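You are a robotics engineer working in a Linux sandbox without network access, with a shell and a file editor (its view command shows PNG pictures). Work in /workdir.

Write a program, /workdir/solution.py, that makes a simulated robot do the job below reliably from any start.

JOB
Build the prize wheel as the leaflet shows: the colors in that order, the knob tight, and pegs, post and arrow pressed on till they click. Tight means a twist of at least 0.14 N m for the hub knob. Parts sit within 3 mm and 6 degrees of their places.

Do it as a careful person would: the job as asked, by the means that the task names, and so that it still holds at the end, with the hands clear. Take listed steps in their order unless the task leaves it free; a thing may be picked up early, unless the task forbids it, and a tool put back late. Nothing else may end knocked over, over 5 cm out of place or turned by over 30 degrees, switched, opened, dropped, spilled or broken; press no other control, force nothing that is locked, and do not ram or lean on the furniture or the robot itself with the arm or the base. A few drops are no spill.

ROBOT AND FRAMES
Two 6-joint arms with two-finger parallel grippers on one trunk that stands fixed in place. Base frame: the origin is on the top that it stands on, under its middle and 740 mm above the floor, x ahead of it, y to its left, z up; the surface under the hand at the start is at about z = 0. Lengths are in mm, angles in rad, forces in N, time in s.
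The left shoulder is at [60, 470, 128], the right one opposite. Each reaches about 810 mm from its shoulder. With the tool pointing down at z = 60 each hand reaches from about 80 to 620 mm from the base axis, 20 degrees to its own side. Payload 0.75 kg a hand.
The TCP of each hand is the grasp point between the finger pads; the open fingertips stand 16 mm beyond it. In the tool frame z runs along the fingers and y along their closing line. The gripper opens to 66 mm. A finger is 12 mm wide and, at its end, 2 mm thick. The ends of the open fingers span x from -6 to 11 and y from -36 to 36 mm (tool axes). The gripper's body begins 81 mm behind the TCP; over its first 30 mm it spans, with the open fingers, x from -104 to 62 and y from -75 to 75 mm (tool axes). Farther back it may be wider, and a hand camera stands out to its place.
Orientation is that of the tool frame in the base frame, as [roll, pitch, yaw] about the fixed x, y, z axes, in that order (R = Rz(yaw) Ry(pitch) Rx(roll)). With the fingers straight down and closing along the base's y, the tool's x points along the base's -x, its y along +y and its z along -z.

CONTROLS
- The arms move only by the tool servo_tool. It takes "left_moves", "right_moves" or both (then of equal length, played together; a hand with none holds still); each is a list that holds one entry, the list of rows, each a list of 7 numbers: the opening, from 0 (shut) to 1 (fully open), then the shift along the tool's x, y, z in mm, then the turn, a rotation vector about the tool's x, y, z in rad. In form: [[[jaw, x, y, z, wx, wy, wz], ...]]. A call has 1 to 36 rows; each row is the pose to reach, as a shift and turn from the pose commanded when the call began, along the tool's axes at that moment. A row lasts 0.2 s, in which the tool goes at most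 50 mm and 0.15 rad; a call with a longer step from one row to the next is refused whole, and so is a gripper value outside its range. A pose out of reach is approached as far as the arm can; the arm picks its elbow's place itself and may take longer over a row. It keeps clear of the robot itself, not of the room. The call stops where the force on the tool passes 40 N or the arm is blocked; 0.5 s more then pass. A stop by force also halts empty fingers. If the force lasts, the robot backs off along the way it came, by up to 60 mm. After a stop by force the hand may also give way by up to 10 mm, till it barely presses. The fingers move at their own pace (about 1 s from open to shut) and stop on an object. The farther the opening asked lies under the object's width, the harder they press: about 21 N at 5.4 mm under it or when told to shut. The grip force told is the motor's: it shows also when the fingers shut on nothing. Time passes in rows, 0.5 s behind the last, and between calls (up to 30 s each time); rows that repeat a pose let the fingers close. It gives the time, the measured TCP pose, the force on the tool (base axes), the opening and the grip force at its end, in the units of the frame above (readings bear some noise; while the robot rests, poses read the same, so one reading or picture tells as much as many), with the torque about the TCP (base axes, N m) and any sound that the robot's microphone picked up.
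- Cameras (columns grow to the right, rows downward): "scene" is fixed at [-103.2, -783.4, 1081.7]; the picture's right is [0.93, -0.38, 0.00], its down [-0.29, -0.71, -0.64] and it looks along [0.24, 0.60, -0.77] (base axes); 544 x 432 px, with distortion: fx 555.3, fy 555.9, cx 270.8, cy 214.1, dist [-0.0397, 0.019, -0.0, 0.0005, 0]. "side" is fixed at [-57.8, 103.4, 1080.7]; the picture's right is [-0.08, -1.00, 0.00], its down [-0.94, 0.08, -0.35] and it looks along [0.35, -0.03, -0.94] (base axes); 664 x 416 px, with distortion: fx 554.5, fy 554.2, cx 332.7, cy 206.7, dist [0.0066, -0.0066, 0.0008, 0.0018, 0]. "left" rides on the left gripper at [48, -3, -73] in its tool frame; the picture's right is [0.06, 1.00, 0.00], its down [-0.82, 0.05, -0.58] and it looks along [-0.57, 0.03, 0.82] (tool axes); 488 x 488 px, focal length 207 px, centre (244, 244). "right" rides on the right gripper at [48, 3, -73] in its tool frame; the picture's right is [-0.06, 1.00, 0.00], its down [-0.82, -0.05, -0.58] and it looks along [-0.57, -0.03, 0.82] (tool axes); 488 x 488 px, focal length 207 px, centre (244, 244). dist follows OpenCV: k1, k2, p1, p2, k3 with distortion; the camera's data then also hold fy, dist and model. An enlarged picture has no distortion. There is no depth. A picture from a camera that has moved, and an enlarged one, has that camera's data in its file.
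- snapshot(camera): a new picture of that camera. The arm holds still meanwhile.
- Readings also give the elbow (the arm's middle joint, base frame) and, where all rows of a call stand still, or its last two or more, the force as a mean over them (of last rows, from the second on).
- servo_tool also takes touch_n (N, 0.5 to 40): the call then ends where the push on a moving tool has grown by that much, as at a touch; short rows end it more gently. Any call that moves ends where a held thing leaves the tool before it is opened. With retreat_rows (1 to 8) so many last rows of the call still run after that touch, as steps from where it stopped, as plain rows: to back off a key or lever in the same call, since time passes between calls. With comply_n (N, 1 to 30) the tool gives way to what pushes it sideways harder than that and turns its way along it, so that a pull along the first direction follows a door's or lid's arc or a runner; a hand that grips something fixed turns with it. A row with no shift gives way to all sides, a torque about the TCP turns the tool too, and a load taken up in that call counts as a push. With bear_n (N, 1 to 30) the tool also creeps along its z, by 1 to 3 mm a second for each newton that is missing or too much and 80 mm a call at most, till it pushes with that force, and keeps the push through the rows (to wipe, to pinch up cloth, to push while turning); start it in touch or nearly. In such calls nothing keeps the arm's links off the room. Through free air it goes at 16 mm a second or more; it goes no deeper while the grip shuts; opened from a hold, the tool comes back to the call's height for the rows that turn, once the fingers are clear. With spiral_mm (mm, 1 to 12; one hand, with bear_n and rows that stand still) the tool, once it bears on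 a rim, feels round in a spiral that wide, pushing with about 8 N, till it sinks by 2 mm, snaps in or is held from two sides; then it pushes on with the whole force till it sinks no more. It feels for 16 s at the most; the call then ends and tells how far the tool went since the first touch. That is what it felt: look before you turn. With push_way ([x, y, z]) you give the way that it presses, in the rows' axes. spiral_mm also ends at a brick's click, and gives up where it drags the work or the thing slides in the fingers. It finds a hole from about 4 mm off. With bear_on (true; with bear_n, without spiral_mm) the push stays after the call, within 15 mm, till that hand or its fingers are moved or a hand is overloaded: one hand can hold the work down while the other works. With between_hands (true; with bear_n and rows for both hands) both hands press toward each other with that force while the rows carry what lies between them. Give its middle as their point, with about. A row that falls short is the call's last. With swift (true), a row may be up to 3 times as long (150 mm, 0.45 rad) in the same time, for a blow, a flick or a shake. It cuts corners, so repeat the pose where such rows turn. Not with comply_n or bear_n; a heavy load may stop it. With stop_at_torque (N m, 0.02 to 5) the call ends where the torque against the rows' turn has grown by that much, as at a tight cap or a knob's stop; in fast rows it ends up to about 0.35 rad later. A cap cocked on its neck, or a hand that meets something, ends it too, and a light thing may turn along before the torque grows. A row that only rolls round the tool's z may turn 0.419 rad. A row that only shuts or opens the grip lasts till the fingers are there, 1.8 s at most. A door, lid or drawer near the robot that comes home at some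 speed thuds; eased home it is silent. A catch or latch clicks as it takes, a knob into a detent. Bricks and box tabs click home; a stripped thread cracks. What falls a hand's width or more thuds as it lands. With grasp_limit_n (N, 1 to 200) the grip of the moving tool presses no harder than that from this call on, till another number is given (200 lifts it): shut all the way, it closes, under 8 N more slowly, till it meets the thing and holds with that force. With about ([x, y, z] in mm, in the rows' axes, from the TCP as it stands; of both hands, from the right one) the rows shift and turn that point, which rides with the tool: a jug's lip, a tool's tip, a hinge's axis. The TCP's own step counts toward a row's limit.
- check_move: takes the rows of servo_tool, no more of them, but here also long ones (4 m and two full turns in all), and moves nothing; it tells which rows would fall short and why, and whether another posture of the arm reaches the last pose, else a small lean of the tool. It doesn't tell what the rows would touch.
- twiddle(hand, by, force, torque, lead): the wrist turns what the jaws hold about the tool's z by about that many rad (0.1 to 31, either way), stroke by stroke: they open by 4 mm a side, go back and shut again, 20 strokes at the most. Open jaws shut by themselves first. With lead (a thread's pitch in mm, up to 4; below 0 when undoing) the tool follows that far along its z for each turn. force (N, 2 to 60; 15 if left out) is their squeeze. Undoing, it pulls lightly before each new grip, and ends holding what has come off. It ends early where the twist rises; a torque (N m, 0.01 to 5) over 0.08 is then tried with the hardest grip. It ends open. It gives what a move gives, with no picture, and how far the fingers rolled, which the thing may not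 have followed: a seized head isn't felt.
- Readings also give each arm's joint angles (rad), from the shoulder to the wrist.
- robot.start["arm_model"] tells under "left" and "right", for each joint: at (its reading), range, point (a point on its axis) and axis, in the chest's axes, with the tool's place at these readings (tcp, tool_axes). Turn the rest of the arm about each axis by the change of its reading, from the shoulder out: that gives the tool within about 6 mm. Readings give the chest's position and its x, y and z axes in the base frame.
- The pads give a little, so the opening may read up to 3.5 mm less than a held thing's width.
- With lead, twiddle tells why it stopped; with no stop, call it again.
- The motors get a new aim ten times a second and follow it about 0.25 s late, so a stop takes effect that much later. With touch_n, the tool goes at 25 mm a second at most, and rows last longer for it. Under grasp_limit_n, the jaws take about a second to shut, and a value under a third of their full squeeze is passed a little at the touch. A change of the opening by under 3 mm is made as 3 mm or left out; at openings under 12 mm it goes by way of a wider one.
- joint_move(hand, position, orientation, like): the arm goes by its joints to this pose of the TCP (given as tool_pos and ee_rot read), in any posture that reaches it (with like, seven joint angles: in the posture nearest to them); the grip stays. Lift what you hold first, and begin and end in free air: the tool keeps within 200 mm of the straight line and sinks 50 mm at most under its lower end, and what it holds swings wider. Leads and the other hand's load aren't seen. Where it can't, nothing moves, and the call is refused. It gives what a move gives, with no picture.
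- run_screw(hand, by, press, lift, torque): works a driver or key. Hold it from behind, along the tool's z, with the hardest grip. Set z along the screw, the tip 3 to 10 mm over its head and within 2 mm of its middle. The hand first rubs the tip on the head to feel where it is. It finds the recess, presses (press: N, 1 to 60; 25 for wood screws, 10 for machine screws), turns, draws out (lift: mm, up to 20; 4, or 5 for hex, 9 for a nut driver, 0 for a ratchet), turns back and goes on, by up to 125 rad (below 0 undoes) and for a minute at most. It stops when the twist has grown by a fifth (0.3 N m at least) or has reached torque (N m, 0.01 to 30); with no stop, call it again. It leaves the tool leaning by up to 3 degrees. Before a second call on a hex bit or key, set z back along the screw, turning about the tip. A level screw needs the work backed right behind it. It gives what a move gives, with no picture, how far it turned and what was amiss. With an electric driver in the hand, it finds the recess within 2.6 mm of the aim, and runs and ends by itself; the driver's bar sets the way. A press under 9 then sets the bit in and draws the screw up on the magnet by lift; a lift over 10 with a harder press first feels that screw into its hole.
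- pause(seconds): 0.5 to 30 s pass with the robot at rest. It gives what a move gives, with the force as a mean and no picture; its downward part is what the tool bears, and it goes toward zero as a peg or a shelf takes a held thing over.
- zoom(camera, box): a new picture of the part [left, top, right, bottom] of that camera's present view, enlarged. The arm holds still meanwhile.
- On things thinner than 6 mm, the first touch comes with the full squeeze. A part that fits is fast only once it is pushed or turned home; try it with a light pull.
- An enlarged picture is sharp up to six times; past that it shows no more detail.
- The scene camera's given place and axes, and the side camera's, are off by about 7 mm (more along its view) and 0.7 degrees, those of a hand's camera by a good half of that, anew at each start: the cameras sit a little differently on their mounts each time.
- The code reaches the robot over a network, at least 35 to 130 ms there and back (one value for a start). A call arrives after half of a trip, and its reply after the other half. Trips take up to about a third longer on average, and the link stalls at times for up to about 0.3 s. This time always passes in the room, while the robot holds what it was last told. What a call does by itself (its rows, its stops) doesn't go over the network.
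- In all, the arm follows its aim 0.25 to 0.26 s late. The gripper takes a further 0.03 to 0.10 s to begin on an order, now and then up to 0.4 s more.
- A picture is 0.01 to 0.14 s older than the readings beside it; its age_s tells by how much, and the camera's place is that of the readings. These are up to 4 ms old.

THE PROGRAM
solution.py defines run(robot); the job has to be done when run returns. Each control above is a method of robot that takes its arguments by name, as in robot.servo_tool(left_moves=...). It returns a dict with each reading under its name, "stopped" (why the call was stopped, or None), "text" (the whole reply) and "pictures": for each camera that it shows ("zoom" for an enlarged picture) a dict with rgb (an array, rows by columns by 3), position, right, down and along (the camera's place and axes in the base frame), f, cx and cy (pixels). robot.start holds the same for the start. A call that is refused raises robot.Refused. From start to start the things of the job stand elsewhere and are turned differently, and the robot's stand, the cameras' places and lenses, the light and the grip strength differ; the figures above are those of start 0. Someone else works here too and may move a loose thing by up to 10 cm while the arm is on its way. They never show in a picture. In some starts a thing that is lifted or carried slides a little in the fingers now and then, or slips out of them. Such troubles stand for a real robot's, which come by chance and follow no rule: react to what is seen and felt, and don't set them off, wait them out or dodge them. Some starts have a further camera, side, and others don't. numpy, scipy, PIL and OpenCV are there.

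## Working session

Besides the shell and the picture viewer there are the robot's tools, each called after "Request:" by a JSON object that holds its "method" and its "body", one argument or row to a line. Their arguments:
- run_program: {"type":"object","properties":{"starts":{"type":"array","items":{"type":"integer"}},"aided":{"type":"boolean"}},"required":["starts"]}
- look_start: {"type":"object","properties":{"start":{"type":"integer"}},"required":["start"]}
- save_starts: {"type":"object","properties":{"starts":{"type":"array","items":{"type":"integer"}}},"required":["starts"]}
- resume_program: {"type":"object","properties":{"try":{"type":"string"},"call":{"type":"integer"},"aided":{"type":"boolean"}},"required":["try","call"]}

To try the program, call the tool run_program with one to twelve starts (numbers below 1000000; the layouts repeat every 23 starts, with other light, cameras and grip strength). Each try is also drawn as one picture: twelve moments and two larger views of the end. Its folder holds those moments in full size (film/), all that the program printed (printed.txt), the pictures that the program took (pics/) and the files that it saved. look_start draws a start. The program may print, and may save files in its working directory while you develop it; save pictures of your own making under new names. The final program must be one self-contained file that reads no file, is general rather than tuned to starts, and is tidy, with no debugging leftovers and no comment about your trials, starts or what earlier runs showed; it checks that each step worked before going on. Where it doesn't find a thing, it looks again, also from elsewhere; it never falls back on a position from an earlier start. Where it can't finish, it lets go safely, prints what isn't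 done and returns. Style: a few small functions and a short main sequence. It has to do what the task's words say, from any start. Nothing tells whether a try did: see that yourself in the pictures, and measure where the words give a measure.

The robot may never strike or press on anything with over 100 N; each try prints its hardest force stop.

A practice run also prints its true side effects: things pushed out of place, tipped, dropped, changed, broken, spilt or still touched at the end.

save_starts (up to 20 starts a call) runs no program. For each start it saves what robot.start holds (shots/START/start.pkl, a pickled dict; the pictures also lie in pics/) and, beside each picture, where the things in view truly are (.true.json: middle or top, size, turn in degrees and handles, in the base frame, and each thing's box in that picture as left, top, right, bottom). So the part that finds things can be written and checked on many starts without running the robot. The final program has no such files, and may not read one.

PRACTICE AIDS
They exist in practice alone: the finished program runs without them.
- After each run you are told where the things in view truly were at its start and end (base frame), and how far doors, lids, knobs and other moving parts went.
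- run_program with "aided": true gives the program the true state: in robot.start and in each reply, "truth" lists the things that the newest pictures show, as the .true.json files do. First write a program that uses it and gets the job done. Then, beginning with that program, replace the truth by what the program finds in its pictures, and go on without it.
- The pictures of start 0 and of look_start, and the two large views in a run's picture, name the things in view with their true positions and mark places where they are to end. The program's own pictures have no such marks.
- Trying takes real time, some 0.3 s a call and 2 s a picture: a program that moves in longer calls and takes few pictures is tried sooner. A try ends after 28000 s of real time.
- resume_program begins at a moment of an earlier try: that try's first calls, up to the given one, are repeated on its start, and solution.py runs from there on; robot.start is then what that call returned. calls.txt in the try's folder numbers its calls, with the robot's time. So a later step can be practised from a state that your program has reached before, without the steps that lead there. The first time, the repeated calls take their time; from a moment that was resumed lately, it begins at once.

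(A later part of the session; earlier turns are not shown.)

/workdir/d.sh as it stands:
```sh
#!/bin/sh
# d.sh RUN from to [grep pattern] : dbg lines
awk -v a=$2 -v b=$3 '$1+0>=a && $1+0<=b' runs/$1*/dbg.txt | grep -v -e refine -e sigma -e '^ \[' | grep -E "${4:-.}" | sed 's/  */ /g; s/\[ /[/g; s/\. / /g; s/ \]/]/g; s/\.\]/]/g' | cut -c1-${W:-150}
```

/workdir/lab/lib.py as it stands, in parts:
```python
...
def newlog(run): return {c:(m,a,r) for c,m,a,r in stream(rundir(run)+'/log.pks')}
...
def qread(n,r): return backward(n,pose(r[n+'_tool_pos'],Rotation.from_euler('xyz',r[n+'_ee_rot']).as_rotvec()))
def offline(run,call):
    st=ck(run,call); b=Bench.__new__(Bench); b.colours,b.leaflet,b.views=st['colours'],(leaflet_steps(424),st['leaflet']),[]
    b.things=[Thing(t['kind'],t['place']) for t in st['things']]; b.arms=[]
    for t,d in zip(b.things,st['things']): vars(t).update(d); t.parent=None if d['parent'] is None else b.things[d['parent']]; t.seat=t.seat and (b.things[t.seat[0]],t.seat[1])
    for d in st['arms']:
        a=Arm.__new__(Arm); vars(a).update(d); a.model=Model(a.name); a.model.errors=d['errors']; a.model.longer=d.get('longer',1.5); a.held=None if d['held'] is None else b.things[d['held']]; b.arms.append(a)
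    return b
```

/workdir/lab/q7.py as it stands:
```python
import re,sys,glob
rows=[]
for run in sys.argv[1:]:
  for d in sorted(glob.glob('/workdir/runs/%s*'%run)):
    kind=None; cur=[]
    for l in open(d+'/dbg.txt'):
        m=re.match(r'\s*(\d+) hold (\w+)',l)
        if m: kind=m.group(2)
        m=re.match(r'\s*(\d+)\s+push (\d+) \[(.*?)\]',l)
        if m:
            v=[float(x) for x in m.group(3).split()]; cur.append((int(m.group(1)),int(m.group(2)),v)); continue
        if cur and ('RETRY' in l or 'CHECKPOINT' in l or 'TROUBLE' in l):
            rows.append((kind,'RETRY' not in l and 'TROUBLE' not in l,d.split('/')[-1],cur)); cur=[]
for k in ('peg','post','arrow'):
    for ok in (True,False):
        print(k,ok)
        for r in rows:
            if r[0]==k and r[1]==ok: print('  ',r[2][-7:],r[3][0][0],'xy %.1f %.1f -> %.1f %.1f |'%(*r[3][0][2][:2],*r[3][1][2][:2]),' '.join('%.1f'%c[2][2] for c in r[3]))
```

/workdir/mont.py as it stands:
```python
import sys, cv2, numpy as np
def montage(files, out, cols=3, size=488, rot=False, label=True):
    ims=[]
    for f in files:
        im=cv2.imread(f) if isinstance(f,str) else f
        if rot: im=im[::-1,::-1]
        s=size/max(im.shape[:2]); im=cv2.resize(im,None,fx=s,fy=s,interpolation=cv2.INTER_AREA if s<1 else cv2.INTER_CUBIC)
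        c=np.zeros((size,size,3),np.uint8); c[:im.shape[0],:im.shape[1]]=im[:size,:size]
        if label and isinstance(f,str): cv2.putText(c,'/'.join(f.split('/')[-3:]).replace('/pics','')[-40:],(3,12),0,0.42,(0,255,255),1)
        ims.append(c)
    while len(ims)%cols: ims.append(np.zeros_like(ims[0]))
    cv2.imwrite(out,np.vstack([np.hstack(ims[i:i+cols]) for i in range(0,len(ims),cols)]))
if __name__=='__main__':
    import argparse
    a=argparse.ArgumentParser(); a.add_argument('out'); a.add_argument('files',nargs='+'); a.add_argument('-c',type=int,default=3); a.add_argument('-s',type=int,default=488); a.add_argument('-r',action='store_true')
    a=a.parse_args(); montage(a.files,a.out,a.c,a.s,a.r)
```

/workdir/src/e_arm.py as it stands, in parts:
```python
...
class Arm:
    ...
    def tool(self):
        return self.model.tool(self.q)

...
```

```bash
cd /workdir; python3 lab/q7.py 042 | sed 's/ -> [-0-9. ]*|/ |/' | awk '/peg True/{s=1} /peg False/{s=0} {if(s && NF<=11) print}' | cut -c3-; cat lab/q5.py | head -40
```

```text
g True
 start30 713 xy 0.3 -0.3 | 6.2 3.5 2.0 -2.5
 start30 764 xy 0.5 -0.6 | 8.1 5.6 3.2 1.2 -2.7
 start30 951 xy 0.3 -0.2 | 6.9 3.6 2.1 -2.5
 start30 982 xy 0.7 0.3 | 7.6 3.7 2.4 -2.3
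 start30 1082 xy -0.0 0.2 | 6.7 4.2 1.9 -2.8
 start31 785 xy 0.1 -0.1 | 6.0 2.9 1.5 -2.7
 start31 841 xy -0.1 -0.4 | 8.0 7.9 7.8 -1.9
 start31 897 xy 1.1 -0.3 | 7.2 5.2 1.7 -3.8
 start31 935 xy 1.0 -0.2 | 5.7 4.0 2.4 -1.6
 start31 966 xy 1.1 0.1 | 5.5 2.6 0.9 -3.0
 start46 722 xy 0.8 0.7 | 6.1 2.8 0.8 -3.1
 start46 770 xy 0.4 0.3 | 4.5 3.1 1.4 -2.8
 start46 799 xy 0.4 -0.4 | 7.3 5.2 2.0 -2.5
 start46 930 xy 0.1 0.4 | 6.5 5.5 2.6 -0.2 -3.4
 start46 1072 xy 0.3 0.1 | 6.4 2.9 1.3 -3.0
 start46 1119 xy -0.6 0.1 | 5.4 3.0 2.0 -1.8
 start49 668 xy -0.2 -1.3 | 6.1 3.1 1.7 -2.4
 start49 732 xy 0.2 -2.3 | 6.2 3.8 2.0 -2.6
 start49 763 xy 1.0 -0.4 | 7.3 5.2 2.0 -0.2 -3.8
 start49 822 xy 0.7 0.0 | 6.2 2.5 1.1 -3.5
 start49 856 xy 0.2 0.2 | 6.7 4.4 1.9 -2.7
 start51 771 xy 0.3 0.4 | 6.7 4.7 2.7 0.5 -3.4
 start51 809 xy 0.9 0.9 | 6.6 4.7 2.3 -2.0
 start51 842 xy 0.6 -0.3 | 7.1 4.9 1.9 -2.7
 start51 1044 xy -0.3 -0.0 | 7.1 5.2 3.2 -2.4
 start51 1073 xy 0.5 -0.1 | 6.7 5.1 2.8 1.6 -2.4
 start51 1120 xy 0.3 -0.8 | 5.2 2.4 1.0 -3.1
 start56 829 xy 0.6 -0.5 | 7.3 4.5 2.2 -0.1 -3.6
 start56 882 xy 0.9 -1.0 | 4.9 2.9 0.9 -3.5
 start56 933 xy 0.6 0.2 | 6.4 3.1 1.4 -3.0
 start56 984 xy 0.5 1.1 | 7.3 5.4 2.9 1.6 -2.4
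 start56 1019 xy 0.1 -0.6 | 9.6 8.2 7.9 1.9 -2.3
 start57 647 xy -0.8 -0.0 | 6.9 4.3 2.6 -1.6
 start57 707 xy 1.2 -0.9 | 7.0 3.5 2.2 -2.0
 start57 806 xy 0.0 -0.1 | 8.1 5.0 3.1 -1.6
 start57 978 xy -0.0 0.8 | 5.4 2.4 0.3 -3.3
 start57 1088 xy -0.3 0.6 | 5.8 3.1 1.3 -3.2
from q4 import *
RUNS='037_start0 037_start8 037_start9 038_start24 038_start28 038_start33'.split()
D={}
for kind in ('peg','post','arrow'):
    D[kind]=[]
    for run in RUNS:
        A=[a for a in attempts(run,kind) if not a['hold'][2] and len(a['P'])>1]; F={}; M=models_of(run)
        for v,d in fitviews(run,[a['hold'][0] for a in A],kind): F.setdefault(d['call'],(v,d))
        for a in A:
            v,d=F[a['hold'][0]]; a['v']=v; a['d']=d; a['run']=run; a['tool']=v.camera@inv(M[a['arm']].mount); a['car']=a['tool']@nudge(inv(a['tool'])@d['guess'],a['hold'][1]); D[kind].append(a)
pickle.dump(D,open('../tmp/ins.pkl','wb'))
```

```bash
cd /workdir; W=140 ./d.sh 042_start32 780 850 'plan|TROUBLE|FURTHER|CHECK|hold|TEXT' | head -20; W=140 ./d.sh 042_start46 1180 1420 'plan|TROUBLE|FURTHER|CHECK|hold|TEXT|examine|found|drag|hover' | head -50
```

```text
 788 TEXT servo_tool stopped in row 12 (left hand): the held thing left the tool; the commanded pose is now the measured one
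 789 TROUBLE the left arm stopped in row 12 (left hand): the held thing left the tool; the commanded pose is now the measured one
 789 CHECKPOINT trouble cpu 314
 809 FURTHER no free way for the left arm
 829 FURTHER no free way for the left arm
 849 FURTHER no free way for the left arm
1200 examine post 64 0.4 [6.52 -0.23 -0.09 -0 -0 -0.02]
1202 found again? post [450 420] [431.75 419.24 6.89] 0.72
1204 examine post 138 0.91 [55.55 -2.21 -1.01 0 -0 -3.11]
1206 examine post 155 0.92 [0.57 -0.06 0.27 0 -0 -0]
1206 drag post left 0.04 [9.59 -29.09 0] [0 0 -1]
1213 examine post 152 0.9 [0.72 5.33 0.39 -0 0 0]
1213 drag post left 0.04 [29.28 9.82 0] [0 0 -1]
1220 examine post 152 0.86 [-0.51 -3.2 0.16 0 0 -0.01]
1220 drag post left 0.04 [-14.49 -27.14 0] [0 0 -1]
1227 examine post 136 0.81 [1.13 2.81 -0.14 0 -0 0.01]
1227 drag post left 0.04 [13.87 27.53 0] [0 0 -1]
1234 examine post 164 0.93 [-0.28 -3.39 0.1 -0 0 0]
1234 drag post left 0.04 [-14.72 -26.53 0] [0 0 -1]
1241 examine post 141 0.84 [1.75 3.24 -0.28 0 -0 0.01]
1241 drag post left 0.04 [13.25 27 0] [0 0 -1]
1246 TROUBLE no hand gets at the post
1246 CHECKPOINT trouble cpu 418
1267 examine post 157 0.89 [0.53 -2.08 0.22 -0 0 -0]
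1269 examine post 147 0.88 [-0.05 0.25 0.02 0 0 -0]
1269 drag post left 0.04 [-30.48 1.77 0] [0 0 -1]
1276 examine post 157 0.89 [2.13 0.19 -0.04 -0 -0 0]
1276 drag post left 0.04 [-2.13 -30.19 0] [0 0 -1]
1283 examine post 148 0.84 [1.18 1.73 -0.03 0 -0 -0.01]
1283 drag post left 0.04 [13.81 28.01 0] [0 0 -1]
1290 examine post 156 0.88 [-0.45 -2.58 0.03 -0 0 -0]
1290 drag post left 0.04 [-14.55 -27.49 0] [0 0 -1]
1297 examine post 150 0.85 [1.28 1.96 -0.03 0 -0 -0]
1297 drag post left 0.04 [13.72 28.02 0] [0 0 -1]
1304 examine post 159 0.9 [0 -1.38 0.07 -0 0 0]
1304 drag post left 0.04 [-30 1.41 0] [0 0 -1]
1309 TROUBLE no hand gets at the post
1309 CHECKPOINT trouble cpu 431
1330 examine post 160 0.9 [1.65 -0.78 -0.21 0 -0 -0]
1332 examine post 154 0.96 [-0.46 0.07 -0.52 0 0 0]
1332 drag post left 0.04 [-31.2 0.66 0] [0 0 -1]
1339 examine post 149 0.84 [2.68 1.5 0.47 0 -0 -0]
1339 drag post left 0.04 [27.32 13.47 0] [0 0 -1]
1346 examine post 165 0.93 [-0.81 -2.35 0.22 -0 0 -0]
1346 drag post left 0.03 [30.8 2.19 0] [0 0 -1]
1353 examine post 151 0.9 [-0.65 -0.27 0 0 -0 -0]
1353 drag post left 0.03 [-29.36 -14.87 0] [0 0 -1]
1360 examine post 145 0.86 [1.92 0.69 -0.07 0 -0 0.01]
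1360 drag post left 0.05 [-1.91 -30.41 0] [0 0 -1]
1367 examine post 141 0.84 [1.99 3.74 -0.09 0 -0 0]
1367 drag post left 0.05 [28.01 11.4 0] [0 0 -1]
1372 TROUBLE no hand gets at the post
1372 CHECKPOINT trouble cpu 444
1393 examine post 158 0.89 [-0.97 -1.87 0.17 -0 0 -0]
1395 examine post 159 0.9 [-0.05 -0.09 0 0 -0 0]
1395 drag post left 0.05 [-13.98 -28.04 0] [0 0 -1]
```

```bash
cd /workdir; W=140 ./d.sh 042_start46 1122 1200 'plan|TROUBLE|FURTHER|CHECK|hold|TEXT|examine|found|drag|hover|sink' | head -20; cd lab; cat > q13.py <<'EOF'
from lib import *
import traceback
b=offline('042_start32',789)
arm=b.arms[0]; print(arm.q,arm.tool[:3,3],arm.held, arm.held and arm.held.middle)
log=newlog('042_start32')
for c in range(783,830):
    m,a,r=log[c]
    if m in('servo_tool','joint_move'): print(c,m,list(a)[0],r['left_tool_pos'],qread('left',r).round(2),r['left_gripper_width'])
EOF
python3 q13.py | head -30
```

```text
1122 TEXT servo_tool heard: snap
1125 CHECKPOINT peg cpu 389
1134 plan post left 24 2.1 
1138 examine post 191 0.87 [-0.97 0.32 -0.22 -0 0 -0.11]
1141 examine post 194 0.92 [-0.08 0.12 0.04 -0 0 0.01]
1146 hover 4 2.73 [-0.44 0.33 0.18]
1147 sink [0.57 -0.18 0.14]
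1150 hold post 127 0.76 [5.39 0.24 8.49 0.01 0.19 -0.03] 18.8 SLID
1153 hold post 133 0.74 [0.69 -0.4 -0.53 0.01 0.02 -0] 18.8 
1156 hold post 139 0.79 [0.07 0.3 0.48 -0.01 0 -0] 18.8 
1173 TROUBLE the left hand does not get to its place
1173 CHECKPOINT trouble cpu 396
1178 hold post 140 0.8 [-0.21 -0.04 0.09 0 0 -0.01] 18.8 
1200 examine post 64 0.4 [6.52 -0.23 -0.09 -0 -0 -0.02]
[-1.367  0.779  0.885 -0.245  1.952 -0.499] [109.963   7.943  97.987] peg [101.782  17.781   6.617]
784 servo_tool left_moves [107.5, 9.5, 20.9] [-1.37  0.85  1.02 -0.23  1.75 -0.45] 19.4
785 servo_tool left_moves [108.8, 8.2, 19.8] [-1.37  0.85  1.02 -0.23  1.74 -0.45] 19.4
786 servo_tool left_moves [109.3, 8.3, 18.1] [-1.37  0.85  1.03 -0.23  1.74 -0.44] 19.4
787 servo_tool left_moves [109.4, 9.4, 17.7] [-1.37  0.85  1.02 -0.23  1.75 -0.45] 11.6
788 servo_tool left_moves [109.5, 8.9, 99.2] [-1.37  0.78  0.89 -0.25  1.95 -0.5 ] 0.0
789 joint_move hand [109.5, 9.1, 99.4] [-1.37  0.78  0.89 -0.25  1.95 -0.5 ] 0.0
790 joint_move hand [109.5, 9.1, 99.4] [-1.37  0.78  0.89 -0.25  1.95 -0.5 ] 0.0
791 servo_tool left_moves [109.5, 9.2, 99.4] [-1.37  0.78  0.89 -0.25  1.95 -0.5 ] 5.9
792 servo_tool left_moves [109.6, 9.4, 125.4] [-1.37  0.77  0.81 -0.25  2.03 -0.52] 5.9
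793 joint_move hand [109.8, 9.1, 127.1] [-1.37  0.77  0.81 -0.26  2.03 -0.52] 5.9
794 servo_tool right_moves [110.0, 8.8, 127.5] [-1.37  0.77  0.81 -0.26  2.03 -0.52] 5.9
795 servo_tool right_moves [109.7, 8.6, 128.2] [-1.37  0.77  0.81 -0.26  2.03 -0.52] 5.9
796 servo_tool left_moves [387.6, 77.9, 187.6] [-0.74  0.64  0.79 -0.35  1.79  0.19] 65.9
798 servo_tool left_moves [342.6, 65.8, 194.8] [-0.96  0.5   0.96 -0.01  1.69 -1.17] 65.9
800 servo_tool left_moves [389.4, 107.6, 178.3] [-0.68  0.59  0.93 -0.4   1.79 -1.99] 65.9
802 servo_tool left_moves [258.9, 47.5, 179.6] [-1.34  0.3   1.42  0.52  1.37 -0.81] 65.9
804 servo_tool left_moves [320.8, 44.0, 196.3] [-1.02  0.53  0.91 -0.    1.71  1.17] 65.9
806 servo_tool left_moves [259.1, 17.9, 176.0] [-1.31  0.61  0.89  0.39  1.79  1.99] 65.9
808 servo_tool left_moves [105.2, 0.2, 147.6] [-1.47  0.41  1.26 -0.01  1.48  0.01] 65.9
810 joint_move hand [105.1, 0.1, 147.8] [-1.47  0.41  1.26 -0.01  1.47  0.01] 65.9
811 servo_tool left_moves [105.2, 0.1, 147.9] [-1.47  0.41  1.26 -0.01  1.47  0.01] 65.9
812 servo_tool left_moves [105.4, 0.1, 151.0] [-1.47  0.41  1.25 -0.01  1.49  0.01] 65.9
813 joint_move hand [105.4, -0.0, 151.3] [-1.47  0.41  1.25 -0.01  1.49  0.01] 65.9
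814 servo_tool right_moves [105.4, -0.3, 151.5] [-1.47  0.41  1.25 -0.01  1.49  0.01] 65.9
815 servo_tool right_moves [105.4, -0.5, 151.9] [-1.47  0.41  1.25 -0.01  1.49  0.01] 65.9
816 servo_tool left_moves [387.3, 78.2, 185.6] [-0.74  0.64  0.8  -0.35  1.79  0.19] 65.9
818 servo_tool left_moves [343.5, 65.6, 195.4] [-0.96  0.51  0.95 -0.01  1.69 -1.16] 65.9
820 servo_tool left_moves [389.2, 106.8, 180.3] [-0.68  0.59  0.92 -0.4   1.79 -1.99] 65.9
822 servo_tool left_moves [258.4, 47.3, 181.4] [-1.34  0.3   1.42  0.53  1.37 -0.82] 65.9
```

```bash
cd /workdir && ls && wc -l src/*
```

```text
bak
build.sh
d.sh
dev
lab
mont.py
names.py
pics
resume.sh
runs
shots
solution.py
src
start0
sub.py
tmp
  105 src/a_geo.py
  128 src/b_shapes.py
  170 src/c_fit.py
   76 src/d_model.py
  211 src/e_arm.py
  227 src/f_find.py
  132 src/g_room.py
  123 src/h_plan.py
  191 src/i_bench.py
  326 src/j_hands.py
  153 src/k_steps.py
  148 src/l_main.py
 1990 total
```

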